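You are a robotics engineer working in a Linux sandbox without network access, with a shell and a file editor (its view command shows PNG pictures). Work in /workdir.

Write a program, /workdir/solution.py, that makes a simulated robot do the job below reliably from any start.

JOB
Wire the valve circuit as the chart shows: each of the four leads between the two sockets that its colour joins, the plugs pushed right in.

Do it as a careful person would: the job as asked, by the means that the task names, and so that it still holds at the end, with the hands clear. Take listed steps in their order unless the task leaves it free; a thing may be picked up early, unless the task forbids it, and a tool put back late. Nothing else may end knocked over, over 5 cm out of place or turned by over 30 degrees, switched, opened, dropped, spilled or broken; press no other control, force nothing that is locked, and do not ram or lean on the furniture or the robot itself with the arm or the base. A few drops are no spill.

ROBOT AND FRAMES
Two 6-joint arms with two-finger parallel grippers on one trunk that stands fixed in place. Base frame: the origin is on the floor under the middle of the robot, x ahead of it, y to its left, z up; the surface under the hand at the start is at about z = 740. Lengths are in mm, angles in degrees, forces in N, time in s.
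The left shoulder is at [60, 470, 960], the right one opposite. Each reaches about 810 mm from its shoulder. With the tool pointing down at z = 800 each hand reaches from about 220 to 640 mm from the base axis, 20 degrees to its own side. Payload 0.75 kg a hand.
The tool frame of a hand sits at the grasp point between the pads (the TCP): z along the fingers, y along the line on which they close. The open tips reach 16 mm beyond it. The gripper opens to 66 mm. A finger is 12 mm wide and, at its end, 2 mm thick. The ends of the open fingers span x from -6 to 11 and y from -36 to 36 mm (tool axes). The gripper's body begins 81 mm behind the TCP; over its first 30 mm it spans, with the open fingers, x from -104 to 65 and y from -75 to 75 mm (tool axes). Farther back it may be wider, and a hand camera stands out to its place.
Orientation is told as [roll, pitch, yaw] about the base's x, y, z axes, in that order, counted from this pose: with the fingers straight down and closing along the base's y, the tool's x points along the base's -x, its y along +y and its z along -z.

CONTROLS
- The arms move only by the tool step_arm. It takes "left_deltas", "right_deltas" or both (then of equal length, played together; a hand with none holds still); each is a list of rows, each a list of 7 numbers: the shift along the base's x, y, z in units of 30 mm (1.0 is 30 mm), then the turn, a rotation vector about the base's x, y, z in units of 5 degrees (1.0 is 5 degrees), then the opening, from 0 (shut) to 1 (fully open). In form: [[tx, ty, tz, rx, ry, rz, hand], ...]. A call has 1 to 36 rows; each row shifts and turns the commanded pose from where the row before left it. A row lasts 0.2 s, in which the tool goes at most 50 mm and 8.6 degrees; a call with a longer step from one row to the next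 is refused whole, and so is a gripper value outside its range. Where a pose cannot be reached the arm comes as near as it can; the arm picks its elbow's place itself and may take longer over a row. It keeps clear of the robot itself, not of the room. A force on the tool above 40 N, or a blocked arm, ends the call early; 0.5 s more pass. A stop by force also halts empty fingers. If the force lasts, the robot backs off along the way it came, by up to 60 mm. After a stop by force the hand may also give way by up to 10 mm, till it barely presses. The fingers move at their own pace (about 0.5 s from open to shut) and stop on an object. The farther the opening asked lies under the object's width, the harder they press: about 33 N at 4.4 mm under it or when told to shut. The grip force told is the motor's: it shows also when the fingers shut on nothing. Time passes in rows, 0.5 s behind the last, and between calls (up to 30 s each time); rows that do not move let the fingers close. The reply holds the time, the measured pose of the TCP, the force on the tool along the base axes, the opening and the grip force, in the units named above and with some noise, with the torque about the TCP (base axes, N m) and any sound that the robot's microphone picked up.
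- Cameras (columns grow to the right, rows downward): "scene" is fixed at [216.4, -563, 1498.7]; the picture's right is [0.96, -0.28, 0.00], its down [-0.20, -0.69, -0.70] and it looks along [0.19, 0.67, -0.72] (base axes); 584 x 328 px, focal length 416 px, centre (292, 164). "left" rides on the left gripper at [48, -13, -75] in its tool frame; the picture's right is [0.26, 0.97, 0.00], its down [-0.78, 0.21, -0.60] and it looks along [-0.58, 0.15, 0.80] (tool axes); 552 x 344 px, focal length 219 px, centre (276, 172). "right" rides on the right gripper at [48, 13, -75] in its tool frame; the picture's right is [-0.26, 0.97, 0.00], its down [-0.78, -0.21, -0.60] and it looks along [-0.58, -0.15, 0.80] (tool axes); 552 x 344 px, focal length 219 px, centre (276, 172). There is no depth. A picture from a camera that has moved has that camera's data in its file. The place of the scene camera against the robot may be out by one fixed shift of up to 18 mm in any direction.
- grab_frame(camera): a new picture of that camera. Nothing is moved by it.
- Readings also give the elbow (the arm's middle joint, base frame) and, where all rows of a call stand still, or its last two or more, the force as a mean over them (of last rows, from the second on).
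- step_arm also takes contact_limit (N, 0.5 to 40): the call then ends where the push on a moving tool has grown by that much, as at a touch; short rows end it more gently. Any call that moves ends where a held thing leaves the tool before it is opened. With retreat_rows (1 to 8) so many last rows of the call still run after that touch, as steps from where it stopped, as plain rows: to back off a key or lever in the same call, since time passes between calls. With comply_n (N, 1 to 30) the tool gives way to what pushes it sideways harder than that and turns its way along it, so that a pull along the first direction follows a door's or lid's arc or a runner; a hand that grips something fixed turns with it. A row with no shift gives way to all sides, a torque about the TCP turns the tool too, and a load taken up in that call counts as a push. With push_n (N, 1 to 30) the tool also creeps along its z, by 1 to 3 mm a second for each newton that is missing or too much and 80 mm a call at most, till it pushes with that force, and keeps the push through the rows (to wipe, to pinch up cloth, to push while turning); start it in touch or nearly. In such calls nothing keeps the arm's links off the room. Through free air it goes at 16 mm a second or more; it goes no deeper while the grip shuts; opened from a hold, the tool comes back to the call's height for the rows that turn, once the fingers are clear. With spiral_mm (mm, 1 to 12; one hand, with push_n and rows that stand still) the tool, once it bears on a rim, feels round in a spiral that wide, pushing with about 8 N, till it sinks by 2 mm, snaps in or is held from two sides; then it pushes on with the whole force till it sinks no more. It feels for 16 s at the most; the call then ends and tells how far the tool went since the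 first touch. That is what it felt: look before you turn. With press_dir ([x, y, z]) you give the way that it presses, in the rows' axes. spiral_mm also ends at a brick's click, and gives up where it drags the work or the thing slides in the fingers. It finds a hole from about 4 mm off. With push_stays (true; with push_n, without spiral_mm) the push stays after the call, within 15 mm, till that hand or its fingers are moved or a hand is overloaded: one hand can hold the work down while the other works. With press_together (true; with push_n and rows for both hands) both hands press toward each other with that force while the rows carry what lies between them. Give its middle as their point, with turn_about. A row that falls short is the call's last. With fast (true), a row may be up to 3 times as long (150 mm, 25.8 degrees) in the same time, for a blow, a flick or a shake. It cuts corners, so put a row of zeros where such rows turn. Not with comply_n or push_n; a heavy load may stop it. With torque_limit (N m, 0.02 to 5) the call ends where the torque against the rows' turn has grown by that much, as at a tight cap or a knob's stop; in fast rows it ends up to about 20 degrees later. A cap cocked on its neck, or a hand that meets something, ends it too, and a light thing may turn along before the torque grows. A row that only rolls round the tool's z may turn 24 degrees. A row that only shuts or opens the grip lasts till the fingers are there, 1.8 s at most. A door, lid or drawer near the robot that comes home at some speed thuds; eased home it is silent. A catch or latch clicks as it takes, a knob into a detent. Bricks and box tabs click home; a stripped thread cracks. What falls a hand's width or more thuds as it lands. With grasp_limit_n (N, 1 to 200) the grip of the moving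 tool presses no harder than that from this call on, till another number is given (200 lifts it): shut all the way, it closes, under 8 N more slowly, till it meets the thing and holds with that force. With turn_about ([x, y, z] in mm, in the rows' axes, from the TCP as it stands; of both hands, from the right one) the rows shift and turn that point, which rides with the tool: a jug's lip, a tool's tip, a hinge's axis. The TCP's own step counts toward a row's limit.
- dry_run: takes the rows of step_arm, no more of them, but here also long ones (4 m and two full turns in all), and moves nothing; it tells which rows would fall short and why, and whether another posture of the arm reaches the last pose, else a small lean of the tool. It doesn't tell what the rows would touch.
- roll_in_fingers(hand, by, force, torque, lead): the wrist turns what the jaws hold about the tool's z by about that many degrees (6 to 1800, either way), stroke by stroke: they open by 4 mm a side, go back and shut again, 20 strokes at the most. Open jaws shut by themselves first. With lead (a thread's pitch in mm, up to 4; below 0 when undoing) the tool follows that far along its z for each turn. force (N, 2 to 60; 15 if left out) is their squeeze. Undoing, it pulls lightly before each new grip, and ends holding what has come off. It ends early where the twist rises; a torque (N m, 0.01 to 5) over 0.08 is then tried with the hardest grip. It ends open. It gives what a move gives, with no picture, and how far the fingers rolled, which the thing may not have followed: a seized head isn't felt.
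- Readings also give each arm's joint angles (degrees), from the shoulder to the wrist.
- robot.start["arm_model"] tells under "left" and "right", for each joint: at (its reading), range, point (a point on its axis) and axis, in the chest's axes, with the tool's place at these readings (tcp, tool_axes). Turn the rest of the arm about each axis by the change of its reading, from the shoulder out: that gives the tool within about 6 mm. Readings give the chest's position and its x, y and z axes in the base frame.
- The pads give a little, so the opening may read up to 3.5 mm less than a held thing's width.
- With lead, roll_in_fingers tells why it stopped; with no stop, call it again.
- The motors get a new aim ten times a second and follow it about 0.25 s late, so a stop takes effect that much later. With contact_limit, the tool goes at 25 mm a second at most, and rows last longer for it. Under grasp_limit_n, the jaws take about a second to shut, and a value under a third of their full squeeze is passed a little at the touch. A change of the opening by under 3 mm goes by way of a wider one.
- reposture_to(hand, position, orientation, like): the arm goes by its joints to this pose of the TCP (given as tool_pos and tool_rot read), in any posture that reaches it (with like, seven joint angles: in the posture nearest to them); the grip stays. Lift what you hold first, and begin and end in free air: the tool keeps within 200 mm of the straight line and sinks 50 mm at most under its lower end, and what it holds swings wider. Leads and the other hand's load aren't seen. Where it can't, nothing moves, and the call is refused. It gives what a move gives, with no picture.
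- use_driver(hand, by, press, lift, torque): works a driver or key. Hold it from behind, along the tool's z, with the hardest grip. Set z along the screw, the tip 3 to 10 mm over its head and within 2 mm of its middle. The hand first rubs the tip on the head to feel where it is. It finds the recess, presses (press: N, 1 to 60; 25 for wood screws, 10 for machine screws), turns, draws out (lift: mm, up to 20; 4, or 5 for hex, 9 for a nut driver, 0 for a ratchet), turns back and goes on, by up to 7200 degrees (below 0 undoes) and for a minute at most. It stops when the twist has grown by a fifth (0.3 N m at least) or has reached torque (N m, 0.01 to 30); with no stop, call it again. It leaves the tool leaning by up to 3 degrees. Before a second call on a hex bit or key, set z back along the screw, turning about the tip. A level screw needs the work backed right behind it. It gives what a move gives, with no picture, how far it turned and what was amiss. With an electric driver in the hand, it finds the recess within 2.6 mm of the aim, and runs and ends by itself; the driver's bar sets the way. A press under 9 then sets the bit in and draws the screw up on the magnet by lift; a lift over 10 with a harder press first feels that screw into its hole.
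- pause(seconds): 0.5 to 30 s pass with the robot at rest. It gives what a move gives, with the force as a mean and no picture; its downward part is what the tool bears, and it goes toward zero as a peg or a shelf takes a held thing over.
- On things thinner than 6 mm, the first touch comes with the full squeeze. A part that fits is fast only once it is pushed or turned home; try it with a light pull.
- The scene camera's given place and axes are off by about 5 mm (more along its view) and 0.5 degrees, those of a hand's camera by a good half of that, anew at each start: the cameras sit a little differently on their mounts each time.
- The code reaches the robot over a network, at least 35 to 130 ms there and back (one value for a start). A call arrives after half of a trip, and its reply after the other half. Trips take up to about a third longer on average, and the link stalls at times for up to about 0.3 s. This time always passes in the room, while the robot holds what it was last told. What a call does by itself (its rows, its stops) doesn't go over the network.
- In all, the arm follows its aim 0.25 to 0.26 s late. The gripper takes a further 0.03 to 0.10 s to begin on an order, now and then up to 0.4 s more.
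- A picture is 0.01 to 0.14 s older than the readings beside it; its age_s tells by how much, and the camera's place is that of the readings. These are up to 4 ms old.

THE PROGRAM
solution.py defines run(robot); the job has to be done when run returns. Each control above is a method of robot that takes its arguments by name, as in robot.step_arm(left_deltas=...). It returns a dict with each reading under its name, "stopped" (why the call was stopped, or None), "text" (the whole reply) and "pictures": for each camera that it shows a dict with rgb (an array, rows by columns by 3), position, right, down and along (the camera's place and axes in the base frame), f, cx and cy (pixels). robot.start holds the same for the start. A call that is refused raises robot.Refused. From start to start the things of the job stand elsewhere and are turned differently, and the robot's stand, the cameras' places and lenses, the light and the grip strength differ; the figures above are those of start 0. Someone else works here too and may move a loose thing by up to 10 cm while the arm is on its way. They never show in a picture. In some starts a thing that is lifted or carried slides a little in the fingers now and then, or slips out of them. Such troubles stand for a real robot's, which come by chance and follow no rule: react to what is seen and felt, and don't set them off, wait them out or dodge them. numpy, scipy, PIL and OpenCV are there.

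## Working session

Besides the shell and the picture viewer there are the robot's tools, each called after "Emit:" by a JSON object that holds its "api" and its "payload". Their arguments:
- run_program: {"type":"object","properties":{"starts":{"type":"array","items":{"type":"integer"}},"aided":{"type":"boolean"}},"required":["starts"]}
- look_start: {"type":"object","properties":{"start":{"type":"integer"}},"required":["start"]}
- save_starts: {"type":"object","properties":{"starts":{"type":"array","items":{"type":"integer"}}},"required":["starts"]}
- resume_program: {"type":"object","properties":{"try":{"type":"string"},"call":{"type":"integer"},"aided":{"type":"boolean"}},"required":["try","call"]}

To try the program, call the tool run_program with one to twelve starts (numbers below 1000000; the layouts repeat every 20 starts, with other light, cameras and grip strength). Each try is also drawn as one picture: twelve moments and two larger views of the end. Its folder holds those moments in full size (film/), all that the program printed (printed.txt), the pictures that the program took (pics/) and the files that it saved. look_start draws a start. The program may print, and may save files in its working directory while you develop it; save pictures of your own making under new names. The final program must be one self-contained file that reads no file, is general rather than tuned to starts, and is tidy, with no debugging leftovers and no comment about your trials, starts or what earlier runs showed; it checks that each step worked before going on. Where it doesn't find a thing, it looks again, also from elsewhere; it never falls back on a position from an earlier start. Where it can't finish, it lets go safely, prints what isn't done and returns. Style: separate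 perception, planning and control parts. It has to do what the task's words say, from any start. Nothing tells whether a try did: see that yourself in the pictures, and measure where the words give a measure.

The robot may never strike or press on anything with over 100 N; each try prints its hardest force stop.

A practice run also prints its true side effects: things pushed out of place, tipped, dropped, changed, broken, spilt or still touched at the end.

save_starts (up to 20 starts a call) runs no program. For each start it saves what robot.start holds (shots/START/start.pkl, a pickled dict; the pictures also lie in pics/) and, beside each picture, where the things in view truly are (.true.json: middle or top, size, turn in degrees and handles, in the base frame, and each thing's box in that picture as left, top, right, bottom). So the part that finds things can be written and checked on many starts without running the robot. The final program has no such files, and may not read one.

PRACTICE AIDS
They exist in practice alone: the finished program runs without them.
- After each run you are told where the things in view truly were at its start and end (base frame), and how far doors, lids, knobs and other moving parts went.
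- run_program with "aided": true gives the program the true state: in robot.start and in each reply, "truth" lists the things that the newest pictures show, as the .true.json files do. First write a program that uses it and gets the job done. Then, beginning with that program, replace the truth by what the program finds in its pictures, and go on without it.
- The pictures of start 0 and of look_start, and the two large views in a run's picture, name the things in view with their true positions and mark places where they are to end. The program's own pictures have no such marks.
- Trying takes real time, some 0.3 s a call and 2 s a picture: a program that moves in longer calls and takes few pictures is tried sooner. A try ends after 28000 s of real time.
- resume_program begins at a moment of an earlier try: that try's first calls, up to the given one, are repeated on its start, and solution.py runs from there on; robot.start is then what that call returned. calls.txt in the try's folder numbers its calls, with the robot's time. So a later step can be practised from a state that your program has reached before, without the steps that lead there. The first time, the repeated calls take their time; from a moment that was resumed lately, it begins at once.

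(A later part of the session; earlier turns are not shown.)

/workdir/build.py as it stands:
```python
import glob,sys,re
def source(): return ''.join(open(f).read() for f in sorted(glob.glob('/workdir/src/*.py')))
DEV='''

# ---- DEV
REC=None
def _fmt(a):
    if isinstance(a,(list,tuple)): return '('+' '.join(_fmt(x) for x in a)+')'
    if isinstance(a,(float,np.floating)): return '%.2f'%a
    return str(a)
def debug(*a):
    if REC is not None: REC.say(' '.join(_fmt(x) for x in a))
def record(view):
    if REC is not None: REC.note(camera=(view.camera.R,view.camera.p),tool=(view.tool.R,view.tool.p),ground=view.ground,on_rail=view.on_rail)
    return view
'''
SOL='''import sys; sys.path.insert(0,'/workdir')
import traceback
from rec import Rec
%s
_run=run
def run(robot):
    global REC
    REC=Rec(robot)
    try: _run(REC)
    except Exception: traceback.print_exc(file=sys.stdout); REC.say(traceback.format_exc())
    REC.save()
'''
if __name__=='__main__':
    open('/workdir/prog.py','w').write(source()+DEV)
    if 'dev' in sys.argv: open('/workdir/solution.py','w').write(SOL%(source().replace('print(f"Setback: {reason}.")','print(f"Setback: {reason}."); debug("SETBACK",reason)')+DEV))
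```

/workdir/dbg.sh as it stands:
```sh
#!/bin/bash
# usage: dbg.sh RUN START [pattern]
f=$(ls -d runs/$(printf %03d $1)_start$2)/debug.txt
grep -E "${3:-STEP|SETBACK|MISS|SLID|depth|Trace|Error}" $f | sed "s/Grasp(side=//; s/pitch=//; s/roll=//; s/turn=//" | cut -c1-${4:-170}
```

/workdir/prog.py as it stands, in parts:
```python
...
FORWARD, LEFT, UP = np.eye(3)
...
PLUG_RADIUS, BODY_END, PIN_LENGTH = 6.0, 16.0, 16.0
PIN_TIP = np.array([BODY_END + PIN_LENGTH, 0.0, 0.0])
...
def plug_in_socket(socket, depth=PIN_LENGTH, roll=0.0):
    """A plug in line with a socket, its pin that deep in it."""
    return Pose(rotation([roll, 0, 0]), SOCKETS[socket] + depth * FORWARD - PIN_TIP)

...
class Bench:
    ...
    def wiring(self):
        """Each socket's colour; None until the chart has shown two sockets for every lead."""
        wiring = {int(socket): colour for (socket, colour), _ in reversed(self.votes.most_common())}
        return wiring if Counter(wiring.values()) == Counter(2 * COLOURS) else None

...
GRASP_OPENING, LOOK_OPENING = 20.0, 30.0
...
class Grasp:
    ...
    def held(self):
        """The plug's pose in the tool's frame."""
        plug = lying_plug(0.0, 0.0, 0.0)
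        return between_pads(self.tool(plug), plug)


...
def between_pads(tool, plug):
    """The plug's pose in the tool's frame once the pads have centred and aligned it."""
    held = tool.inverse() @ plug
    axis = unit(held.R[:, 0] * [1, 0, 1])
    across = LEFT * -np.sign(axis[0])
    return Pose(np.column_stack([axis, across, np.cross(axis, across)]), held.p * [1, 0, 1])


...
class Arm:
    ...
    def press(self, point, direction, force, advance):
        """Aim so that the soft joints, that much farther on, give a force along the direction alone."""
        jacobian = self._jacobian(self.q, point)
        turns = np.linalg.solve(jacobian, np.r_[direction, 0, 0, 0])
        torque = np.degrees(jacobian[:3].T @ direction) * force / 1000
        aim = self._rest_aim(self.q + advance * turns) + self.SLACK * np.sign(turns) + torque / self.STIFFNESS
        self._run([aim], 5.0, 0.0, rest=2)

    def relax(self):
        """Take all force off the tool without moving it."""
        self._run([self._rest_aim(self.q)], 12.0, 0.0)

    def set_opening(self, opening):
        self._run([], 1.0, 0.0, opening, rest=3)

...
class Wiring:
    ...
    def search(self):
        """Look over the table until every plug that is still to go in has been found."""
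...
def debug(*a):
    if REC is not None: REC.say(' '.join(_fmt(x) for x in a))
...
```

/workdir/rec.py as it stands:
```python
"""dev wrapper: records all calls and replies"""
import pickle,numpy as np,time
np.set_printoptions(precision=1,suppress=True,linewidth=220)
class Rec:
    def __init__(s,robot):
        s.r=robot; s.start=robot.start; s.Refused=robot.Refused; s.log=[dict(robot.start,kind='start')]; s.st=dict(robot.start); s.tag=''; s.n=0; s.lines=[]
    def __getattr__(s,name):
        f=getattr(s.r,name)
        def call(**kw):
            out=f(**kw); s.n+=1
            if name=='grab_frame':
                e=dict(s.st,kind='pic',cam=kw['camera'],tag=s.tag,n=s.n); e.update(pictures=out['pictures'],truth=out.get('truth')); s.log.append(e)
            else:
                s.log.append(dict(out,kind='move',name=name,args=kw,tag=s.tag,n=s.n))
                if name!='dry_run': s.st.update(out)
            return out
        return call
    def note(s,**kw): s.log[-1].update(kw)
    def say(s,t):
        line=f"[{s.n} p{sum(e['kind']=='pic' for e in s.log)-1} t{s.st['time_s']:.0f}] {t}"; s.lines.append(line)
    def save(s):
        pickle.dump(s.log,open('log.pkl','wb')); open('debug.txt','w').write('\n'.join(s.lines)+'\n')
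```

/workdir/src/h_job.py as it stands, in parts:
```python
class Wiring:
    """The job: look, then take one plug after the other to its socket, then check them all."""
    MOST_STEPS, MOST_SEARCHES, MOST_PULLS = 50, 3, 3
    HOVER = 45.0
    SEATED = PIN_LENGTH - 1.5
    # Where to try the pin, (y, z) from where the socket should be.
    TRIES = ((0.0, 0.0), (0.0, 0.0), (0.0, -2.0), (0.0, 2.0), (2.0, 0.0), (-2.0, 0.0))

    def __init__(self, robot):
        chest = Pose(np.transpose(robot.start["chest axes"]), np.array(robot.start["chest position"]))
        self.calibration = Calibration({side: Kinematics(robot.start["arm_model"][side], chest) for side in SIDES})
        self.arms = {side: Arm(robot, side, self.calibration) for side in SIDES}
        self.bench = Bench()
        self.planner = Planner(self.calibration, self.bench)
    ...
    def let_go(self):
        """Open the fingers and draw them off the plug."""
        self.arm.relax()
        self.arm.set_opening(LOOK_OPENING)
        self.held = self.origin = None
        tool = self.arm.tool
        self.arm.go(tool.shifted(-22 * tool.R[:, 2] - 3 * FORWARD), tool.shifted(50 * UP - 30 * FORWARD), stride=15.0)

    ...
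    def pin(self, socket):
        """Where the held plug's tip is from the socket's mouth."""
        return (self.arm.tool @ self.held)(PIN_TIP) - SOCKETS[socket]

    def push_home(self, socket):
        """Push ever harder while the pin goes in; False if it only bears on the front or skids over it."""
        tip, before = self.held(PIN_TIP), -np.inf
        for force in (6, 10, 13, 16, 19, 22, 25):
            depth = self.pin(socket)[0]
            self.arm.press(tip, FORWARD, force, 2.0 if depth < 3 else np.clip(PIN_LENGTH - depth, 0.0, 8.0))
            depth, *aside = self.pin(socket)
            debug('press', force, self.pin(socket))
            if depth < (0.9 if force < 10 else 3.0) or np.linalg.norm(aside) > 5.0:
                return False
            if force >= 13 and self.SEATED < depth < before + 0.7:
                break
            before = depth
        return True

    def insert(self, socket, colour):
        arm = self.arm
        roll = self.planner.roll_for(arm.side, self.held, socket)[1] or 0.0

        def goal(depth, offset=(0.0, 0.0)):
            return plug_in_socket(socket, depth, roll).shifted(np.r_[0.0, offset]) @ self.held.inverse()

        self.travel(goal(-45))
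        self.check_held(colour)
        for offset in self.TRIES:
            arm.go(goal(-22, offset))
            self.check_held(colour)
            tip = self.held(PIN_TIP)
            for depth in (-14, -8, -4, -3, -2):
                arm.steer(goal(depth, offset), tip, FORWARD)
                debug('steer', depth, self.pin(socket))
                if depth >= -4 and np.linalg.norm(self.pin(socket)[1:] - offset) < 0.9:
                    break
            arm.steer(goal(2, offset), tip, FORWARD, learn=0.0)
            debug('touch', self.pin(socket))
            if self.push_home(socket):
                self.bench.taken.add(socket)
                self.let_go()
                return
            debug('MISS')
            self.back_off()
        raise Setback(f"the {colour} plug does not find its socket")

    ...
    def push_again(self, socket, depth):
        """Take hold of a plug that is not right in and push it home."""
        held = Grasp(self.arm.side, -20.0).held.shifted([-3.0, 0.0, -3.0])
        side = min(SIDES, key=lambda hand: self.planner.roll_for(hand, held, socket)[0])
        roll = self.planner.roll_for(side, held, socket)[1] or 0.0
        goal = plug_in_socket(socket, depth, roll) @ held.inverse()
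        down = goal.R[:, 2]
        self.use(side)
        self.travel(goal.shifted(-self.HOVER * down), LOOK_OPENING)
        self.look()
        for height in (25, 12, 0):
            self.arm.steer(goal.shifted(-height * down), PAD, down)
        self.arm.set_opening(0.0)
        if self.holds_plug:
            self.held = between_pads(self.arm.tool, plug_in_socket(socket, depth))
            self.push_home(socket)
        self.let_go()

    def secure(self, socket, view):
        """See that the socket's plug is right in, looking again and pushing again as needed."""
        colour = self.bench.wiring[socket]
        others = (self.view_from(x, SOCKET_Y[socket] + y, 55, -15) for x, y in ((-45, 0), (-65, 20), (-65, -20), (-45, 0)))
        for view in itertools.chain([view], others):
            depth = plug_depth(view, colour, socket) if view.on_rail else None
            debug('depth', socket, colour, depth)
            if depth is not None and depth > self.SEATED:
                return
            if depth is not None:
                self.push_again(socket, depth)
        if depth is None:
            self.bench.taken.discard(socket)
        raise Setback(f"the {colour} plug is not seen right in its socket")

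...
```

Emit:
{"api": "run_program", "payload": {"starts": [36,21,22,23,6,10,11,12,13,18,19]}}

```text
start 36: the program ran to its end; ended at 490 s after 349 calls; force stops 0; side effects: none; picture: runs/020_start36/film.png
truly, at the start (base frame, mm): red lead middle [323.0, -24.0, 744.0]; red plug middle [446.0, -21.0, 746.0], turned -99.0 degrees; red plug middle [450.0, -69.0, 746.0], turned -102.0 degrees; black lead middle [415.0, 212.0, 743.0]; black plug middle [508.0, 302.0, 746.0], turned -56.0 degrees; black plug middle [534.0, 262.0, 746.0], turned -56.0 degrees; green lead middle [307.0, -191.0, 743.0]; green plug middle [435.0, -210.0, 746.0], turned -110.0 degrees; green plug middle [418.0, -256.0, 746.0], turned -110.0 degrees; blue lead middle [336.0, 64.0, 744.0]; blue plug middle [433.0, 152.0, 746.0], turned -60.0 degrees; blue plug middle [455.0, 110.0, 746.0], turned -60.0 degrees; end cap middle [330.0, 427.0, 764.0], turned -20.0 degrees; small piston middle [447.0, 429.0, 755.0], turned -90.0 degrees; end cap middle [330.0, 485.0, 764.0], turned -55.0 degrees; large piston middle [447.0, 475.0, 755.0], turned -90.0 degrees
truly, at the end (base frame, mm): red lead middle [440.0, 85.0, 770.0]; red plug middle [512.0, 213.0, 780.0], turned 91.0 degrees; red plug middle [513.0, 88.0, 780.0], turned 90.0 degrees; black lead middle [404.0, 61.0, 773.0]; black plug middle [512.0, -36.0, 780.0], turned -91.0 degrees; black plug middle [511.0, 161.0, 780.0], turned -90.0 degrees; green lead middle [388.0, -120.0, 758.0]; green plug middle [512.0, -89.0, 780.0], turned -90.0 degrees; green plug middle [512.0, -162.0, 780.0], turned -90.0 degrees; blue lead middle [433.0, -50.0, 770.0]; blue plug middle [512.0, 37.0, 780.0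], turned -90.0 degrees; blue plug middle [512.0, -213.0, 780.0], turned -91.0 degrees; small parts tray middle [470.0, 475.0, 744.0], turned -90.0 degrees
All eight plugs are right in.

start 21: the program ran to its end; ended at 538 s after 368 calls; force stops 0; side effects: none; picture: runs/020_start21/film.png
truly, at the start (base frame, mm): red lead middle [298.0, -89.0, 747.0]; red plug middle [424.0, -49.0, 746.0], turned 108.0 degrees; red plug middle [415.0, -84.0, 746.0], turned 91.0 degrees; black lead middle [375.0, 248.0, 743.0]; black plug middle [499.0, 213.0, 746.0], turned -117.0 degrees; black plug middle [478.0, 170.0, 746.0], turned -117.0 degrees; green lead middle [319.0, -127.0, 744.0]; green plug middle [438.0, -171.0, 746.0], turned -120.0 degrees; green plug middle [416.0, -214.0, 746.0], turned -122.0 degrees; blue lead middle [339.0, 22.0, 743.0]; blue plug middle [460.0, 69.0, 746.0], turned -78.0 degrees; blue plug middle [468.0, 23.0, 746.0], turned -80.0 degrees; end cap middle [330.0, 427.0, 764.0], turned -20.0 degrees; small piston middle [447.0, 429.0, 755.0], turned -90.0 degrees; end cap middle [330.0, 485.0, 764.0], turned -55.0 degrees
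truly, at the end (base frame, mm): red lead middle [423.0, 92.0, 763.0]; red plug middle [513.0, 213.0, 780.0], turned 90.0 degrees; red plug middle [512.0, 88.0, 780.0], turned -90.0 degrees; black lead middle [394.0, 62.0, 760.0]; black plug middle [512.0, 162.0, 780.0], turned -91.0 degrees; black plug middle [512.0, -37.0, 780.0], turned -90.0 degrees; green lead middle [419.0, -69.0, 756.0]; green plug middle [512.0, -89.0, 780.0], turned -90.0 degrees; blue lead middle [402.0, -87.0, 760.0]; blue plug middle [512.0, 36.0, 780.0], turned -90.0 degrees; end cap middle [330.0, 427.0, 764.0], turned -20.0 degrees; end cap middle [330.0, 485.0, 764.0], turned -55.0 degrees; cap stand middle [330.0, 485.0, 752.0], turned -90.0 degrees; end cap middle [330.0, 543.0, 764.0], turned -90.0 degrees; small piston middle [447.0, 429.0, 755.0], turned -90.0 degrees; large piston middle [447.0, 475.0, 755.0], turned -90.0 degrees
Setback: the fingers do not close on the green plug alone.
All eight plugs are right in.

start 22: the program ran to its end; ended at 515 s after 355 calls; force stops 0; side effects: none; picture: runs/020_start22/film.png
truly, at the start (base frame, mm): red lead middle [362.0, -90.0, 743.0]; red plug middle [474.0, -26.0, 746.0], turned -71.0 degrees; red plug middle [490.0, -71.0, 746.0], turned -71.0 degrees; black lead middle [418.0, 340.0, 743.0]; black plug middle [540.0, 381.0, 746.0], turned -82.0 degrees; black plug middle [547.0, 333.0, 746.0], turned -82.0 degrees; green lead middle [302.0, -184.0, 743.0]; green plug middle [416.0, -122.0, 746.0], turned -72.0 degrees; green plug middle [431.0, -168.0, 746.0], turned -72.0 degrees; blue lead middle [365.0, 162.0, 743.0]; blue plug middle [483.0, 110.0, 746.0], turned -125.0 degrees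; blue plug middle [456.0, 70.0, 746.0], turned -125.0 degrees; end cap middle [330.0, 477.0, 764.0], turned -20.0 degrees; small piston middle [447.0, 479.0, 755.0], turned -90.0 degrees; end cap middle [330.0, 535.0, 764.0], turned -55.0 degrees; cap stand middle [330.0, 535.0, 752.0], turned -90.0 degrees
truly, at the end (base frame, mm): red lead middle [388.0, 198.0, 760.0]; red plug middle [511.0, 263.0, 780.0], turned -90.0 degrees; red plug middle [512.0, 139.0, 780.0], turned -90.0 degrees; black lead middle [394.0, 114.0, 761.0]; black plug middle [512.0, 212.0, 780.0], turned -90.0 degrees; black plug middle [512.0, 14.0, 780.0], turned -90.0 degrees; green lead middle [388.0, -68.0, 759.0]; green plug middle [512.0, -38.0, 780.0], turned -90.0 degrees; green plug middle [512.0, -111.0, 780.0], turned -90.0 degrees; blue lead middle [402.0, -38.0, 763.0]; blue plug middle [512.0, 87.0, 780.0], turned -90.0 degrees; blue plug middle [512.0, -163.0, 780.0], turned -90.0 degrees; end cap middle [330.0, 477.0, 764.0], turned -20.0 degrees; end cap middle [330.0, 535.0, 764.0], turned -55.0 degrees; cap stand middle [330.0, 535.0, 752.0], turned -90.0 degrees; end cap middle [330.0, 593.0, 764.0], turned -90.0 degrees
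Setback: the fingers do not get down beside the blue plug.
All eight plugs are right in.

start 23: the program ran to its end; ended at 498 s after 338 calls; force stops 0; side effects: none; picture: runs/020_start23/film.png
truly, at the start (base frame, mm): red lead middle [360.0, -72.0, 743.0]; red plug middle [476.0, -15.0, 746.0], turned -74.0 degrees; red plug middle [488.0, -61.0, 746.0], turned -74.0 degrees; black lead middle [273.0, 251.0, 743.0]; black plug middle [402.0, 241.0, 746.0], turned -105.0 degrees; black plug middle [389.0, 195.0, 746.0], turned -105.0 degrees; green lead middle [319.0, -204.0, 743.0]; green plug middle [446.0, -228.0, 746.0], turned -111.0 degrees; green plug middle [429.0, -272.0, 746.0], turned -111.0 degrees; blue lead middle [341.0, 155.0, 743.0]; blue plug middle [469.0, 173.0, 746.0], turned -93.0 degrees; blue plug middle [467.0, 125.0, 746.0], turned -93.0 degrees; end cap middle [330.0, 427.0, 764.0], turned -20.0 degrees; end cap middle [330.0, 485.0, 764.0], turned -55.0 degrees; wiring chart middle [748.0, -77.0, 893.0], turned -82.0 degrees; cap stand middle [330.0, 485.0, 752.0], turned -90.0 degrees
truly, at the end (base frame, mm): red lead middle [389.0, 149.0, 759.0]; red plug middle [512.0, 213.0, 780.0], turned -90.0 degrees; red plug middle [512.0, 89.0, 780.0], turned -90.0 degrees; black lead middle [394.0, 61.0, 761.0]; black plug middle [513.0, 161.0, 780.0], turned -90.0 degrees; black plug middle [512.0, -36.0, 780.0], turned -91.0 degrees; green lead middle [388.0, -119.0, 758.0]; green plug middle [512.0, -89.0, 780.0], turned -90.0 degrees; green plug middle [512.0, -161.0, 780.0], turned -90.0 degrees; blue lead middle [402.0, -88.0, 762.0]; blue plug middle [512.0, 36.0, 780.0], turned -90.0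 degrees; blue plug middle [512.0, -214.0, 780.0], turned -90.0 degrees; end cap middle [330.0, 427.0, 764.0], turned -20.0 degrees; end cap middle [330.0, 485.0, 764.0], turned -55.0 degrees; cap stand middle [330.0, 485.0, 752.0], turned -90.0 degrees; small parts tray middle [470.0, 475.0, 744.0], turned -90.0 degrees
All eight plugs are right in.

start 6: the program ran to its end; ended at 488 s after 339 calls; force stops 0; side effects: none; picture: runs/020_start6/film.png
truly, at the start (base frame, mm): red lead middle [362.0, -55.0, 743.0]; red plug middle [491.0, -47.0, 746.0], turned -97.0 degrees; red plug middle [485.0, -95.0, 746.0], turned -97.0 degrees; black lead middle [356.0, 213.0, 743.0]; black plug middle [459.0, 290.0, 746.0], turned -64.0 degrees; black plug middle [480.0, 247.0, 746.0], turned -64.0 degrees; green lead middle [317.0, -283.0, 743.0]; green plug middle [429.0, -218.0, 746.0], turned -71.0 degrees; green plug middle [445.0, -264.0, 746.0], turned -71.0 degrees; blue lead middle [287.0, 114.0, 743.0]; blue plug middle [415.0, 132.0, 746.0], turned -93.0 degrees; blue plug middle [413.0, 84.0, 746.0], turned -93.0 degrees; end cap middle [330.0, 427.0, 764.0], turned -20.0 degrees; end cap middle [330.0, 485.0, 764.0], turned -55.0 degrees; cap stand middle [330.0, 485.0, 752.0], turned -90.0 degrees; wiring chart middle [759.0, 43.0, 893.0], turned -88.0 degrees
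truly, at the end (base frame, mm): red lead middle [389.0, 151.0, 760.0]; red plug middle [512.0, 213.0, 780.0], turned -90.0 degrees; red plug middle [512.0, 89.0, 780.0], turned -90.0 degrees; black lead middle [399.0, 73.0, 770.0]; black plug middle [512.0, -37.0, 780.0], turned -90.0 degrees; black plug middle [512.0, 162.0, 780.0], turned 89.0 degrees; green lead middle [388.0, -119.0, 758.0]; green plug middle [512.0, -89.0, 780.0], turned -90.0 degrees; green plug middle [512.0, -161.0, 780.0], turned -90.0 degrees; blue lead middle [402.0, -87.0, 763.0]; blue plug middle [513.0, 36.0, 780.0], turned -90.0 degrees; blue plug middle [512.0, -214.0, 780.0], turned -90.0 degrees; small parts tray middle [470.0, 475.0, 744.0], turned -90.0 degrees
All eight plugs are right in.

start 10: the program ran to its end; ended at 503 s after 329 calls; force stops 0; side effects: none; picture: runs/020_start10/film.png
truly, at the start (base frame, mm): red lead middle [350.0, -122.0, 747.0]; red plug middle [462.0, -62.0, 746.0], turned -72.0 degrees; red plug middle [477.0, -108.0, 746.0], turned -72.0 degrees; black lead middle [385.0, 354.0, 743.0]; black plug middle [511.0, 316.0, 746.0], turned -128.0 degrees; black plug middle [482.0, 278.0, 746.0], turned -128.0 degrees; green lead middle [273.0, -103.0, 743.0]; green plug middle [393.0, -151.0, 746.0], turned -122.0 degrees; green plug middle [368.0, -192.0, 746.0], turned -123.0 degrees; blue lead middle [365.0, 41.0, 743.0]; blue plug middle [494.0, 54.0, 746.0], turned -95.0 degrees; blue plug middle [490.0, 6.0, 746.0], turned -95.0 degrees; end cap middle [330.0, 427.0, 764.0], turned -20.0 degrees; end cap middle [330.0, 485.0, 764.0], turned -55.0 degrees; cap stand middle [330.0, 485.0, 752.0], turned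 -90.0 degrees
truly, at the end (base frame, mm): red lead middle [389.0, 147.0, 762.0]; red plug middle [512.0, 213.0, 780.0], turned -90.0 degrees; red plug middle [512.0, 89.0, 780.0], turned -90.0 degrees; black lead middle [394.0, 57.0, 763.0]; black plug middle [512.0, 162.0, 780.0], turned -90.0 degrees; black plug middle [512.0, -37.0, 780.0], turned -90.0 degrees; green lead middle [388.0, -120.0, 758.0]; green plug middle [512.0, -89.0, 780.0], turned -90.0 degrees; green plug middle [512.0, -162.0, 780.0], turned -90.0 degrees; blue lead middle [401.0, -89.0, 763.0]; blue plug middle [512.0, 36.0, 780.0], turned -90.0 degrees; blue plug middle [512.0, -213.0, 780.0], turned -90.0 degrees; end cap middle [330.0, 427.0, 764.0], turned -20.0 degrees; end cap middle [330.0, 485.0, 764.0], turned -55.0 degrees; cap stand middle [330.0, 485.0, 752.0], turned -90.0 degrees; end cap middle [330.0, 543.0, 764.0], turned -90.0 degrees
All eight plugs are right in.

start 11: the program ran to its end; ended at 445 s after 318 calls; force stops 0; side effects: none; picture: runs/020_start11/film.png
truly, at the start (base frame, mm): red lead middle [264.0, 21.0, 744.0]; red plug middle [389.0, -8.0, 747.0], turned -112.0 degrees; red plug middle [371.0, -52.0, 746.0], turned -114.0 degrees; black lead middle [372.0, 276.0, 743.0]; black plug middle [499.0, 255.0, 746.0], turned -110.0 degrees; black plug middle [483.0, 210.0, 746.0], turned -110.0 degrees; green lead middle [337.0, -228.0, 743.0]; green plug middle [432.0, -140.0, 746.0], turned -58.0 degrees; green plug middle [457.0, -181.0, 746.0], turned -58.0 degrees; blue lead middle [314.0, 82.0, 744.0]; blue plug middle [420.0, 156.0, 746.0], turned -65.0 degrees; blue plug middle [440.0, 113.0, 746.0],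 turned -65.0 degrees; end cap middle [330.0, 427.0, 764.0], turned -20.0 degrees; small piston middle [447.0, 429.0, 755.0], turned -90.0 degrees; end cap middle [330.0, 485.0, 764.0], turned -55.0 degrees; coil spring middle [493.0, 429.0, 752.0], turned 50.0 degrees
truly, at the end (base frame, mm): red lead middle [429.0, 93.0, 767.0]; red plug middle [512.0, 213.0, 780.0], turned 90.0 degrees; red plug middle [512.0, 88.0, 780.0], turned 90.0 degrees; black lead middle [402.0, 57.0, 773.0]; black plug middle [512.0, -37.0, 780.0], turned -90.0 degrees; black plug middle [512.0, 161.0, 780.0], turned -90.0 degrees; green lead middle [388.0, -119.0, 757.0]; green plug middle [512.0, -89.0, 780.0], turned -90.0 degrees; green plug middle [512.0, -161.0, 780.0], turned -90.0 degrees; blue lead middle [421.0, -56.0, 765.0]; blue plug middle [512.0, 37.0, 780.0], turned -90.0 degrees; blue plug middle [512.0, -213.0, 780.0], turned -90.0 degrees; end cap middle [330.0, 427.0, 764.0], turned -20.0 degrees; end cap middle [330.0, 485.0, 764.0], turned -55.0 degrees; cap stand middle [330.0, 485.0, 752.0], turned -90.0 degrees; end cap middle [330.0, 543.0, 764.0], turned -90.0 degrees
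All eight plugs are right in.

start 12: the program ran to its end; ended at 554 s after 401 calls; force stops 0; side effects: none; picture: runs/020_start12/film.png
truly, at the start (base frame, mm): red lead middle [324.0, 11.0, 744.0]; red plug middle [449.0, -34.0, 747.0], turned -118.0 degrees; red plug middle [419.0, -73.0, 746.0], turned -120.0 degrees; black lead middle [353.0, 173.0, 743.0]; black plug middle [466.0, 235.0, 746.0], turned -72.0 degrees; black plug middle [481.0, 189.0, 746.0], turned -72.0 degrees; green lead middle [350.0, -184.0, 743.0]; green plug middle [479.0, -186.0, 746.0], turned -101.0 degrees; green plug middle [470.0, -233.0, 746.0], turned -101.0 degrees; blue lead middle [355.0, 27.0, 745.0]; blue plug middle [455.0, 105.0, 746.0], turned -59.0 degrees; blue plug middle [479.0, 67.0, 746.0], turned -63.0 degrees; end cap middle [330.0, 427.0, 764.0], turned -20.0 degrees; small piston middle [447.0, 429.0, 755.0], turned -90.0 degrees; end cap middle [330.0, 485.0, 764.0], turned -55.0 degrees; large piston middle [447.0, 475.0, 755.0], turned -90.0 degrees
truly, at the end (base frame, mm): red lead middle [404.0, 132.0, 769.0]; red plug middle [513.0, 213.0, 780.0], turned 90.0 degrees; red plug middle [512.0, 88.0, 780.0], turned -84.0 degrees; black lead middle [395.0, 71.0, 763.0]; black plug middle [512.0, 162.0, 780.0], turned -91.0 degrees; black plug middle [512.0, -36.0, 780.0], turned -91.0 degrees; green lead middle [387.0, -122.0, 760.0]; green plug middle [512.0, -89.0, 780.0], turned -90.0 degrees; green plug middle [512.0, -162.0, 780.0], turned -90.0 degrees; blue lead middle [413.0, -90.0, 770.0]; blue plug middle [512.0, -214.0, 780.0], turned -90.0 degrees; blue plug middle [512.0, 36.0, 780.0], turned -90.0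 degrees; end cap middle [330.0, 427.0, 764.0], turned -20.0 degrees; end cap middle [330.0, 485.0, 764.0], turned -55.0 degrees; cap stand middle [330.0, 485.0, 752.0], turned -90.0 degrees; end cap middle [330.0, 543.0, 764.0], turned -90.0 degrees
All eight plugs are right in.

start 13: the program ran to its end; ended at 492 s after 349 calls; force stops 0; side effects: none; picture: runs/020_start13/film.png
truly, at the start (base frame, mm): red lead middle [269.0, 34.0, 743.0]; red plug middle [394.0, 67.0, 746.0], turned -86.0 degrees; red plug middle [398.0, 18.0, 747.0], turned -86.0 degrees; black lead middle [373.0, 376.0, 743.0]; black plug middle [495.0, 332.0, 746.0], turned -121.0 degrees; black plug middle [470.0, 291.0, 746.0], turned -121.0 degrees; green lead middle [359.0, -15.0, 744.0]; green plug middle [479.0, -60.0, 746.0], turned -121.0 degrees; green plug middle [455.0, -101.0, 746.0], turned -123.0 degrees; blue lead middle [321.0, 263.0, 743.0]; blue plug middle [441.0, 216.0, 746.0], turned -122.0 degrees; blue plug middle [415.0, 175.0, 746.0], turned -122.0 degrees; end cap middle [330.0, 527.0, 764.0], turned -20.0 degrees; end cap middle [330.0, 585.0, 764.0], turned -55.0 degrees; cap stand middle [330.0, 585.0, 752.0], turned -90.0 degrees; small parts tray middle [470.0, 575.0, 744.0], turned -90.0 degrees
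truly, at the end (base frame, mm): red lead middle [410.0, 204.0, 759.0]; red plug middle [512.0, 313.0, 780.0], turned -90.0 degrees; red plug middle [513.0, 188.0, 780.0], turned -90.0 degrees; black lead middle [394.0, 159.0, 762.0]; black plug middle [512.0, 261.0, 780.0], turned -90.0 degrees; black plug middle [512.0, 63.0, 780.0], turned -90.0 degrees; green lead middle [427.0, 40.0, 759.0]; green plug middle [512.0, 12.0, 780.0], turned -91.0 degrees; green plug middle [512.0, -61.0, 780.0], turned -91.0 degrees; blue lead middle [419.0, -10.0, 767.0]; blue plug middle [512.0, -114.0, 780.0], turned -90.0 degrees; blue plug middle [512.0, 136.0, 780.0], turned -90.0 degrees
All eight plugs are right in.

start 18: the program ran to its end; ended at 476 s after 343 calls; force stops 0; side effects: none; picture: runs/020_start18/film.png
truly, at the start (base frame, mm): red lead middle [339.0, -93.0, 744.0]; red plug middle [452.0, -28.0, 746.0], turned -69.0 degrees; red plug middle [465.0, -72.0, 746.0], turned -73.0 degrees; black lead middle [362.0, 166.0, 743.0]; black plug middle [471.0, 235.0, 746.0], turned -69.0 degrees; black plug middle [488.0, 191.0, 746.0], turned -69.0 degrees; green lead middle [344.0, -180.0, 743.0]; green plug middle [473.0, -196.0, 746.0], turned -109.0 degrees; green plug middle [458.0, -242.0, 746.0], turned -109.0 degrees; blue lead middle [308.0, 42.0, 743.0]; blue plug middle [417.0, 112.0, 746.0], turned -68.0 degrees; blue plug middle [435.0, 67.0, 746.0], turned -68.0 degrees; end cap middle [330.0, 427.0, 764.0], turned -20.0 degrees; small piston middle [447.0, 429.0, 755.0], turned -90.0 degrees; end cap middle [330.0, 485.0, 764.0], turned -55.0 degrees; large piston middle [447.0, 475.0, 755.0], turned -90.0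 degrees
truly, at the end (base frame, mm): red lead middle [389.0, 148.0, 759.0]; red plug middle [512.0, 213.0, 780.0], turned -90.0 degrees; red plug middle [512.0, 89.0, 780.0], turned -90.0 degrees; black lead middle [394.0, 62.0, 762.0]; black plug middle [512.0, 162.0, 780.0], turned -90.0 degrees; black plug middle [512.0, -36.0, 780.0], turned -91.0 degrees; green lead middle [388.0, -120.0, 759.0]; green plug middle [512.0, -89.0, 780.0], turned -90.0 degrees; green plug middle [512.0, -162.0, 780.0], turned -90.0 degrees; blue lead middle [401.0, -88.0, 763.0]; blue plug middle [512.0, 36.0, 780.0], turned -90.0 degrees; blue plug middle [512.0, -214.0, 780.0], turned -90.0 degrees
All eight plugs are right in.

start 19: the program ran to its end; ended at 521 s after 368 calls; force stops 0; side effects: none; picture: runs/020_start19/film.png
truly, at the start (base frame, mm): red lead middle [308.0, -146.0, 743.0]; red plug middle [437.0, -150.0, 746.0], turned -102.0 degrees; red plug middle [426.0, -197.0, 746.0], turned -103.0 degrees; black lead middle [324.0, 230.0, 743.0]; black plug middle [449.0, 194.0, 746.0], turned -117.0 degrees; black plug middle [427.0, 151.0, 746.0], turned -117.0 degrees; green lead middle [338.0, -266.0, 743.0]; green plug middle [466.0, -283.0, 746.0], turned -108.0 degrees; green plug middle [451.0, -328.0, 746.0], turned -108.0 degrees; blue lead middle [364.0, 67.0, 743.0]; blue plug middle [493.0, 76.0, 746.0], turned -97.0 degrees; blue plug middle [487.0, 28.0, 746.0], turned -97.0 degrees; end cap middle [330.0, 327.0, 764.0], turned -20.0 degrees; small piston middle [447.0, 329.0, 755.0], turned -90.0 degrees; end cap middle [330.0, 385.0, 764.0], turned -55.0 degrees; cap stand middle [330.0, 385.0, 752.0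], turned -90.0 degrees
truly, at the end (base frame, mm): red lead middle [389.0, 54.0, 760.0]; red plug middle [512.0, 113.0, 780.0], turned -90.0 degrees; red plug middle [512.0, -11.0, 780.0], turned -90.0 degrees; black lead middle [394.0, -38.0, 760.0]; black plug middle [512.0, 62.0, 780.0], turned -91.0 degrees; black plug middle [512.0, -136.0, 780.0], turned -90.0 degrees; green lead middle [387.0, -222.0, 760.0]; green plug middle [512.0, -188.0, 780.0], turned -90.0 degrees; green plug middle [512.0, -262.0, 780.0], turned -90.0 degrees; blue lead middle [414.0, -185.0, 772.0]; blue plug middle [512.0, -313.0, 780.0], turned -90.0 degrees; blue plug middle [511.0, -64.0, 780.0], turned -90.0 degrees; end cap middle [330.0, 385.0, 764.0], turned -55.0 degrees; end cap middle [330.0, 327.0, 764.0], turned -20.0 degrees; end cap middle [330.0, 443.0, 764.0], turned -90.0 degrees; cap stand middle [330.0, 385.0, 752.0], turned -90.0 degrees
All eight plugs are right in.
```

```bash
cd /workdir; cat > t_seat2.py <<'EOF'
import sys,re,glob
for run in sys.argv[1:]:
    r,s=run.split('_'); L=open(f'runs/{int(r):03d}_start{s}/debug.txt').read().split('\n')
    pr=[]; ends={}
    for l in L:
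        m=re.search(r'press (\d+) \[\s*(\S+)\s+(\S+)\s+(\S+?)\s*\]',l)
        if m: pr.append((int(m[1]),float(m[2]),float(m[3]),float(m[4])))
        if 'touch' in l: pr=[]
        m=re.search(r'depth (\d) (\w+) (\S+)',l)
        if m:
            k=int(m[1]); ends.setdefault(k,[]).append((' '.join('%d:%.1f'%p[:2] for p in pr)+(' (%.1f %.1f)'%pr[-1][2:] if pr else '')+' => '+m[3]).strip()); pr=[]
    print(run)
    for k in sorted(ends): print('  ',k,' | '.join(ends[k]))
EOF
python3 t_seat2.py 20_22 20_19 20_36 19_17 20_21; head -c 900 shots/0/pics/000_scene.true.json
```

```text
20_22
   0 6:4.5 10:11.4 13:14.4 16:15.0 (-1.0 2.4) => 16.43 | => 16.17
   1 6:5.8 10:11.6 13:12.4 16:12.7 19:13.4 22:16.5 25:17.8 (-0.4 2.9) => 11.60 | 6:12.6 10:15.5 13:16.6 16:16.8 (-0.5 0.3) => 16.76 | => 16.60
   2 6:4.3 10:11.2 13:16.0 16:16.1 (-0.2 0.5) => 16.96 | => 17.09
   3 6:4.5 10:12.0 13:16.6 16:17.0 (-0.7 1.6) => 16.92 | => 16.96
   4 6:4.3 10:11.3 13:15.7 16:16.4 19:16.5 (-0.6 0.8) => 16.36 | => 16.49
   5 6:4.5 10:11.3 13:15.6 16:15.6 (0.5 0.6) => None | => None | => 16.91 | => 16.85
   6 6:4.7 10:10.6 13:15.6 16:15.7 (0.6 0.6) => 16.70 | => 16.28
   7 6:4.6 10:11.3 13:15.9 16:15.9 (0.8 1.7) => 16.99 | => 16.82
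20_19
   0 6:4.6 10:11.2 13:15.8 16:15.9 (-0.8 0.7) => 16.87 | => 16.69
   1 6:3.6 10:11.4 13:17.0 16:17.2 (-0.7 -0.6) => 16.31 | => 16.28
   2 6:6.8 10:15.9 13:16.9 16:17.1 (0.9 -0.2) => 16.90 | => 17.05
   3 6:5.8 10:13.0 13:13.9 16:14.4 19:15.5 22:16.5 25:17.4 (0.6 -0.3) => 15.38 | => 15.50
   4 6:5.1 10:12.1 13:16.7 16:16.9 (1.3 -0.5) => 16.44 | => 16.39
   5 6:4.2 10:12.2 13:16.8 16:17.0 (0.6 0.6) => 17.13 | => 17.04
   6 6:3.5 10:11.5 13:15.1 16:16.3 19:16.6 (0.7 1.6) => 16.98 | => 16.81
   7 6:4.3 10:12.3 13:16.6 16:17.4 19:17.4 (0.8 -0.4) => 16.85 | => 16.79
20_36
   0 6:4.5 10:11.6 13:15.4 16:15.6 (-0.7 -0.0) => 17.01 | => 16.80
   1 6:6.1 10:12.7 13:13.2 16:13.4 19:14.1 22:16.0 25:17.1 (-0.8 0.8) => 15.83 | => 15.77
   2 6:4.5 10:11.3 13:15.9 16:16.1 (-1.0 0.9) => 16.73 | => 17.04
   3 6:3.7 10:9.6 13:11.2 16:15.6 19:15.9 (-1.2 1.8) => 16.49 | => 16.60
   4 6:4.8 10:11.4 13:15.0 16:16.1 19:16.3 (-0.9 0.6) => 16.06 | => 16.09
   5 6:3.3 10:10.5 13:15.6 16:15.7 (0.1 1.3) => 16.56 | => 16.70
   6 6:5.9 10:11.4 13:16.1 16:16.1 (0.1 1.7) => 16.98 | => 16.70
   7 6:4.4 10:11.8 13:16.2 16:16.3 (0.2 1.4) => 17.06 | => 16.77
19_17
   0 6:3.8 10:10.7 13:15.3 16:16.1 19:16.2 (1.1 2.2) => 15.66 | => 17.02
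   1 6:5.1 10:12.2 13:17.0 16:17.2 (-0.4 1.3) => 16.89 | => 16.58
   2 6:4.2 10:11.2 13:15.7 16:15.8 (0.0 2.0) => 16.99 | => 16.81
   3 6:4.1 10:10.3 13:14.0 16:15.8 19:15.9 (0.4 2.8) => 16.76 | => 16.94
   4 6:2.9 10:9.0 13:14.0 16:16.0 19:16.1 (1.2 3.0) => 16.41 | => 16.22
   5 6:5.7 10:12.9 13:14.5 16:17.6 19:17.9 (-0.2 1.0) => 16.89 | => 16.68
   6 6:5.5 10:14.1 13:16.7 16:16.8 (0.6 0.6) => 16.69 | => 16.63
   7 6:4.3 10:12.0 13:14.0 16:14.9 19:15.2 (0.4 2.8) => 15.62 | => 15.93
20_21
   0 6:4.7 10:11.6 13:16.1 16:16.2 (0.9 0.3) => 17.16 | => 17.23
   1 6:5.0 10:12.1 13:16.1 16:16.3 (0.8 0.1) => 16.51 | => 16.34
   2 6:4.2 10:11.3 13:15.7 16:16.2 (0.6 0.0) => 15.76 | => 17.02
   3 6:4.4 10:11.4 13:15.6 16:16.5 19:16.9 (0.8 0.4) => 16.85 | => 16.99
   4 6:4.1 10:10.6 13:15.6 16:15.8 (0.5 -0.2) => 15.76 | => 15.84
   5 6:5.1 10:11.5 13:15.6 16:16.2 (-0.0 0.1) => 16.47 | => 16.37
   6 6:5.1 10:12.4 13:17.1 16:17.1 (-0.3 0.4) => 16.94 | => 16.09
   7 6:5.9 10:12.6 13:14.9 16:16.8 19:17.0 (-0.3 0.7) => 16.81 | => 16.83
{"time_s": 0.0, "things": [{"name": "red lead", "centre": [374.0, -108.0, 744.0], "corners": [[472.0, -79.0, 746.0], [448.0, -38.0, 746.0], [298.0, -126.0, 748.0], [316.0, -166.0, 745.0]], "top_z": 748.0, "box": [272, 213, 346, 280]}, {"name": "red plug", "centre": [471.0, -23.0, 746.0], "size": [13.0, 13.0, 59.0], "yaw": -56.0, "tilt": 90, "foot_top_z": [740.0, 753.0], "box": [327, 198, 344, 215]}, {"name": "red plug", "centre": [495.0, -64.0, 746.0], "size": [13.0, 13.0, 59.0], "yaw": -57.0, "tilt": 90, "foot_top_z": [739.0, 754.0], "box": [345, 209, 361, 227]}, {"name": "black lead", "centre": [271.0, 211.0, 743.0], "corners": [[372.0, 196.0, 746.0], [213.0, 259.0, 742.0], [191.0, 213.0, 742.0], [355.0, 152.0, 746.0]], "top_z": 746.0, "box": [232, 147, 270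, 164]}, {"name": "black plug", "centre": [398.0, 186.0, 746.0], "size": [13.0, 13.0, 59.0], "yaw": -112.0, "tilt": 90, "foot_top_z
```

```bash
cd /workdir && for s in 21 22 12 36; do echo "== $s"; ./dbg.sh 20 $s "STEP|SETBACK|MISS|PULL|CROSS|pinch|ORDER|Trace" 110 | cut -d' ' -f2- | sed "s/'//g"; done
```

```text
== 21
p5 t23] ORDER (red green blue black)
p6 t26] STEP black [-28.8 212.7] -27 left, -20.0, 0.0, 0.0) None 0.90 ([-90. 350.] 0)
p11 t51] STEP black [-49.1 169.9] -27 left, -12.0, 0.0, 0.0) None 0.70 ([-30. 334.] 0)
p16 t78] STEP blue [-66.8  67.3] 12 left, -12.0, 0.0, 0.0) None 0.80 ([-90. 278.] 0)
p21 t103] STEP blue [-60.4  23.7] -42 left, -20.0, 0.0, 0.0) None 1.30 ([-40. 262.] 0)
p25 t129] STEP red [-103.3  -51. ] 17 left, -20.0, -10.0, 0.0) 0 2.40 None
p31 t162] STEP red [-105.4  -83.7] 1 left, -20.0, -10.0, 0.0) 2 3.20 None
p32 t166] STEP red [-78.4 -85.2] -34 left, -28.0, 0.0, 0.0) 2 2.80 None
p38 t199] STEP green [ -95.5 -165.3] -53 right, -12.0, 0.0, 0.0) 5 0.20 None
p40 t210] STEP green [-152.3 -126.3] -82 right, -12.0, 0.0, 0.0) 6 0.00 None
p46 t244] STEP green [-107.4 -105.6] -76 right, -12.0, 0.0, 0.0) 5 0.20 None
p47 t248] STEP green [ -99.1 -114.4] -107 right, -12.0, 0.0, 0.0) 5 0.30 None
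p48 t250] CROSSED?
p51 t265] SETBACK the fingers do not close on the green plug alone
p52 t274] PULL green [ -89.2 -113.3] [-81.8 -82.1] -102 right, -4.0, 0.0, 0.0) 5.10 [-110.   -29.2] -62
p54 t284] pinch? -1.84 False
p54 t285] pinch 1.70
p55 t296] STEP green [-91.4 -60.3] -85 right, -12.0, 10.0, 0.0) 5 1.40 None
p62 t339] STEP blue [-40.4 262.7] 14 left, -12.0, 0.0, 0.0) 7 2.80 ([-190.    6.] 0)
p66 t363] STEP blue [-88.4 285.4] 7 left, -20.0, 0.0, 0.0) 3 0.60 None
p67 t367] STEP blue [-96.5 276.9] 40 left, -20.0, 0.0, 0.0) 3 0.60 None
p73 t402] STEP blue [-182.1    9.2] -45 right, -12.0, 0.0, 0.0) 7 0.80 None
p79 t441] STEP black [-27.2 331.9] 9 left, -20.0, 0.0, 0.0) 4 2.20 None
p85 t481] STEP black [-49.8 349.1] 5 left, -12.0, 0.0, 0.0) 1 0.00 None
p87 t488] STEP black [-72.7 283.4] 69 left, -12.0, 0.0, 0.0) 1 0.00 None
== 22
p5 t23] ORDER (red green blue black)
p6 t26] STEP blue [-42.2  57. ] -35 left, -12.0, 0.0, 0.0) None 1.10 ([-130.  286.] 0)
p11 t51] STEP blue [-75.5  24.3] -42 left, -12.0, 0.0, 0.0) None 2.10 ([-90. 286.] 25)
p15 t78] STEP red [-53.2 -77.5] 20 left, -12.0, -18.0, 0.0) 0 3.60 None
p22 t118] STEP red [ -45.8 -101.8] -63 left, -28.0, 0.0, 0.0) 2 2.40 None
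p28 t157] STEP green [-114.1 -174.6] 18 right, -20.0, 0.0, 0.0) 5 0.90 None
p33 t183] MISS
p37 t207] STEP green [ -97.  -217.8] 17 right, -12.0, 0.0, 0.0) 6 0.20 None
p38 t210] STEP green [ -88.4 -222.4] -30 right, -12.0, 0.0, 0.0) 6 0.20 None
p45 t250] STEP blue [-90.4 284.7] 31 left, -12.0, 0.0, 0.0) 7 1.10 ([-160.  -34.] 0)
p49 t273] STEP blue [-127.6  294.8] 22 left, -12.0, 0.0, 0.0) 3 0.20 None
p50 t278] STEP blue [-136.8  278.7] 56 left, -12.0, 0.0, 0.0) 3 0.20 None
p56 t310] STEP blue [-157.4  -38.5] -47 right, -12.0, 10.0, 0.0) 7 1.10 None
p57 t318] STEP blue [-151.   -53.8] -44 right, -12.0, 10.0, 0.0) 7 0.90 None
p60 t326] SETBACK the fingers do not get down beside the blue plug
p61 t334] PULL blue [-150.   -52.7] [-172.6  -30.1] -47 left, -12.0, 0.0, 0.0) 2.10 [-213.2   14.1] -47
p63 t346] pinch? -0.44 False
p63 t348] pinch 2.40
p64 t358] STEP blue [-192.5  -25. ] -72 right, -12.0, 10.0, 0.0) 7 1.90 None
p70 t396] STEP black [ 15.2 281.4] 11 left, -20.0, -10.0, 0.0) 4 2.00 None
p76 t437] STEP black [ 12.1 327.8] 8 left, -12.0, 0.0, 0.0) 1 0.00 None
p77 t442] STEP black [-10.7 298.6] 51 left, -12.0, -10.0, 0.0) 1 0.80 None
== 12
p5 t22] ORDER (red green blue black)
p6 t26] STEP black [-60.5 232.6] 18 left, -12.0, 0.0, 0.0) None 0.90 ([-90. 326.] 0)
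p11 t51] STEP black [-42.2 189.5] 18 left, -12.0, 0.0, 0.0) None 0.90 ([-20. 326.] 0)
p13 t57] STEP black [-51.5 199.4] -22 left, -12.0, 0.0, 0.0) None 1.00 ([-20. 318.] 0)
p18 t82] STEP blue [-72.8 101. ] 31 left, -12.0, 0.0, 0.0) None 1.30 ([-60. 270.] 0)
p23 t107] STEP blue [-48.2  65. ] 27 left, -12.0, 0.0, 0.0) None 1.90 ([-100.  262.] 25)
p27 t119] STEP blue [-26.7  65.3] 35 left, -20.0, -10.0, 0.0) None 2.60 ([-100.  262.] 25)
p31 t144] STEP red [-83.2 -29.9] -29 left, -20.0, 0.0, 0.0) 0 0.70 None
p35 t157] STEP blue [-59.3 240.1] -3 left, -12.0, 0.0, 0.0) None 2.30 ([-20. 270.] 0)
p39 t180] STEP red [-116.7  -16.5] -45 left, -12.0, 0.0, 0.0) 0 0.20 None
p45 t214] STEP red [-143.2  -37.8] -68 left, -20.0, 0.0, 0.0) 2 0.30 None
p46 t218] STEP red [-138.    -3.3] -76 left, -12.0, 0.0, 0.0) 2 0.20 None
p52 t250] STEP green [ -48.4 -184.5] -12 right, -12.0, 0.0, 0.0) 5 0.20 None
p58 t286] STEP green [ -57.3 -231.4] -20 right, -12.0, 0.0, 0.0) 6 0.00 None
p65 t325] STEP blue [-15.7 268.1] 11 left, -20.0, 0.0, 0.0) 7 1.20 ([-160.  -10.] 0)
p69 t349] STEP blue [-64.  289.2] 56 left, -20.0, 0.0, 0.0) 3 0.50 None
p72 t359] STEP blue [-169.2  174.1] 37 left, -20.0, 0.0, 0.0) 3 0.50 None
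p78 t393] STEP blue [-154.7   -8.4] -31 right, -12.0, 0.0, 0.0) 7 0.40 None
p81 t407] STEP blue [-99.1 -18.4] -68 right, -12.0, 10.0, 0.0) 7 1.90 None
p86 t433] MISS
p88 t454] STEP black [-25.  322.9] 18 left, -20.0, 0.0, 0.0) 4 2.00 None
p94 t496] STEP black [-80.8 334.8] 1 left, -12.0, 0.0, 0.0) 1 0.00 None
p95 t500] STEP black [-91.6 293.9] 66 left, -12.0, 0.0, 0.0) 1 0.00 None
== 36
p5 t22] ORDER (red green blue black)
p7 t28] PULL black [  6.1 258.5] [-33.  232.5] 35 left, -20.0, 0.0, 0.0) 2.40 [-110.3  211.8] 15
p9 t36] pinch? 0.04 False
p9 t38] pinch 2.30
p11 t50] STEP black [-62.3 224.5] 16 left, -12.0, 0.0, 0.0) None 1.80 ([-120.  294.] 0)
p16 t76] STEP blue [-94.7 148.7] 30 left, -12.0, 0.0, 0.0) None 0.80 ([-30. 302.] 0)
p21 t100] STEP blue [-72.1 107.6] 30 left, -12.0, 0.0, 0.0) None 1.10 ([-20. 270.] 0)
p25 t112] STEP blue [-25.8 108.2] 24 left, -20.0, 0.0, 0.0) None 1.40 ([-20. 270.] 0)
p26 t115] CROSSED?
p30 t141] STEP red [-87.8   3.2] -57 left, -20.0, 0.0, 0.0) 0 0.30 None
p36 t175] STEP red [-125.8   -1.3] -80 left, -12.0, 0.0, 0.0) 2 0.30 None
p37 t179] STEP red [-125.1   18.8] -76 left, -12.0, 0.0, 0.0) 2 0.20 None
p43 t213] STEP green [ -92.2 -209.2] -21 right, -12.0, 0.0, 0.0) 5 0.20 None
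p49 t248] STEP green [-106.7 -251.8] -20 right, -12.0, 0.0, 0.0) 6 0.00 None
p50 t251] STEP green [-105.5 -255.7] -40 right, -12.0, 0.0, 0.0) 6 0.00 None
p57 t289] STEP blue [-16.8 278.3] 26 left, -12.0, -10.0, 0.0) 7 1.90 ([-170.  -10.] 0)
p61 t312] STEP blue [-42.5 306.3] 25 left, -20.0, 0.0, 0.0) 3 0.70 None
p68 t353] STEP blue [-161.6  -14.1] -47 right, -12.0, 0.0, 0.0) 7 0.40 None
p74 t388] STEP black [-87.5 261.8] -11 left, -20.0, 0.0, 0.0) 4 2.60 None
p80 t429] STEP black [-112.3  294. ] 22 left, -12.0, 0.0, 0.0) 1 0.00 None
p82 t435] STEP black [-125.1  132.3] 74 left, -12.0, 0.0, 0.0) 1 0.00 None
```

```bash
cd /workdir && python3 - <<'EOF'
p='src/h_job.py'; s=open(p).read()
old=s[s.index("    def push_home(self, socket):"):s.index("    def insert(self, socket, colour):")]
new='''    def push(self, socket, stages):
        """Push with each (force, least depth) in turn; False as soon as the pin stays short of it or skids aside."""
        tip = self.held(PIN_TIP)
        for force, least in stages:
            depth = self.pin(socket)[0]
            self.arm.press(tip, FORWARD, force, 2.0 if depth < 3 else np.clip(PIN_LENGTH - depth, 0.0, 8.0))
            depth, *aside = self.pin(socket)
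            debug('press', force, self.pin(socket))
            if depth < least or np.linalg.norm(aside) > 5.0:
                return False
        return True

    def push_home(self, socket, depth):
        """Close the fingers anew on a plug in its socket, so that they do not cock it, and push it to its stop."""
        self.arm.set_opening(0.0)
        debug('regrip', self.arm.opening)
        if self.holds_plug:
            self.held = between_pads(self.arm.tool, plug_in_socket(socket, depth))
            self.push(socket, ((12, 0.0), (17, 0.0), (20, 0.0)))
        self.let_go()

'''
s=s.replace(old,new)
s=s.replace('''            if self.push_home(socket):
                self.bench.taken.add(socket)
                self.let_go()
                return
''','''            if self.push(socket, ((6, 0.9), (10, 3.0), (14, 8.0))):
                self.bench.taken.add(socket)
                self.origin, depth = None, self.pin(socket)[0]
                arm.relax()
                arm.set_opening(GRASP_OPENING)
                return self.push_home(socket, min(depth, PIN_LENGTH))
''')
s=s.replace('''        self.arm.set_opening(0.0)
        if self.holds_plug:
            self.held = between_pads(self.arm.tool, plug_in_socket(socket, depth))
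            self.push_home(socket)
        self.let_go()

    def secure''','''        self.push_home(socket, depth)

    def secure''')
s=s.replace('''        colour = self.bench.wiring[socket]
        others =''','''        colour, doubtful = self.bench.wiring[socket], 0.3
        others =''')
s=s.replace('''            if depth is not None and depth > self.SEATED:
                return
            if depth is not None:
                self.push_again(socket, depth)
''','''            if depth is not None and depth > PIN_LENGTH - allowed:
                return
            if depth is not None:
                self.push_again(socket, depth)
                allowed = self.DEPTH_ERROR
''').replace("colour, doubtful = self.bench.wiring[socket], 0.3","colour, allowed = self.bench.wiring[socket], 0.3")
s=s.replace("    SEATED = PIN_LENGTH - 1.5\n","    DEPTH_ERROR = 1.5    # how much a picture may be wrong about a plug that has been pushed to its stop twice\n")
open(p,'w').write(s)
EOF
grep -n "SEATED" src/*.py; python3 build.py dev
```

```text
(no output)
```

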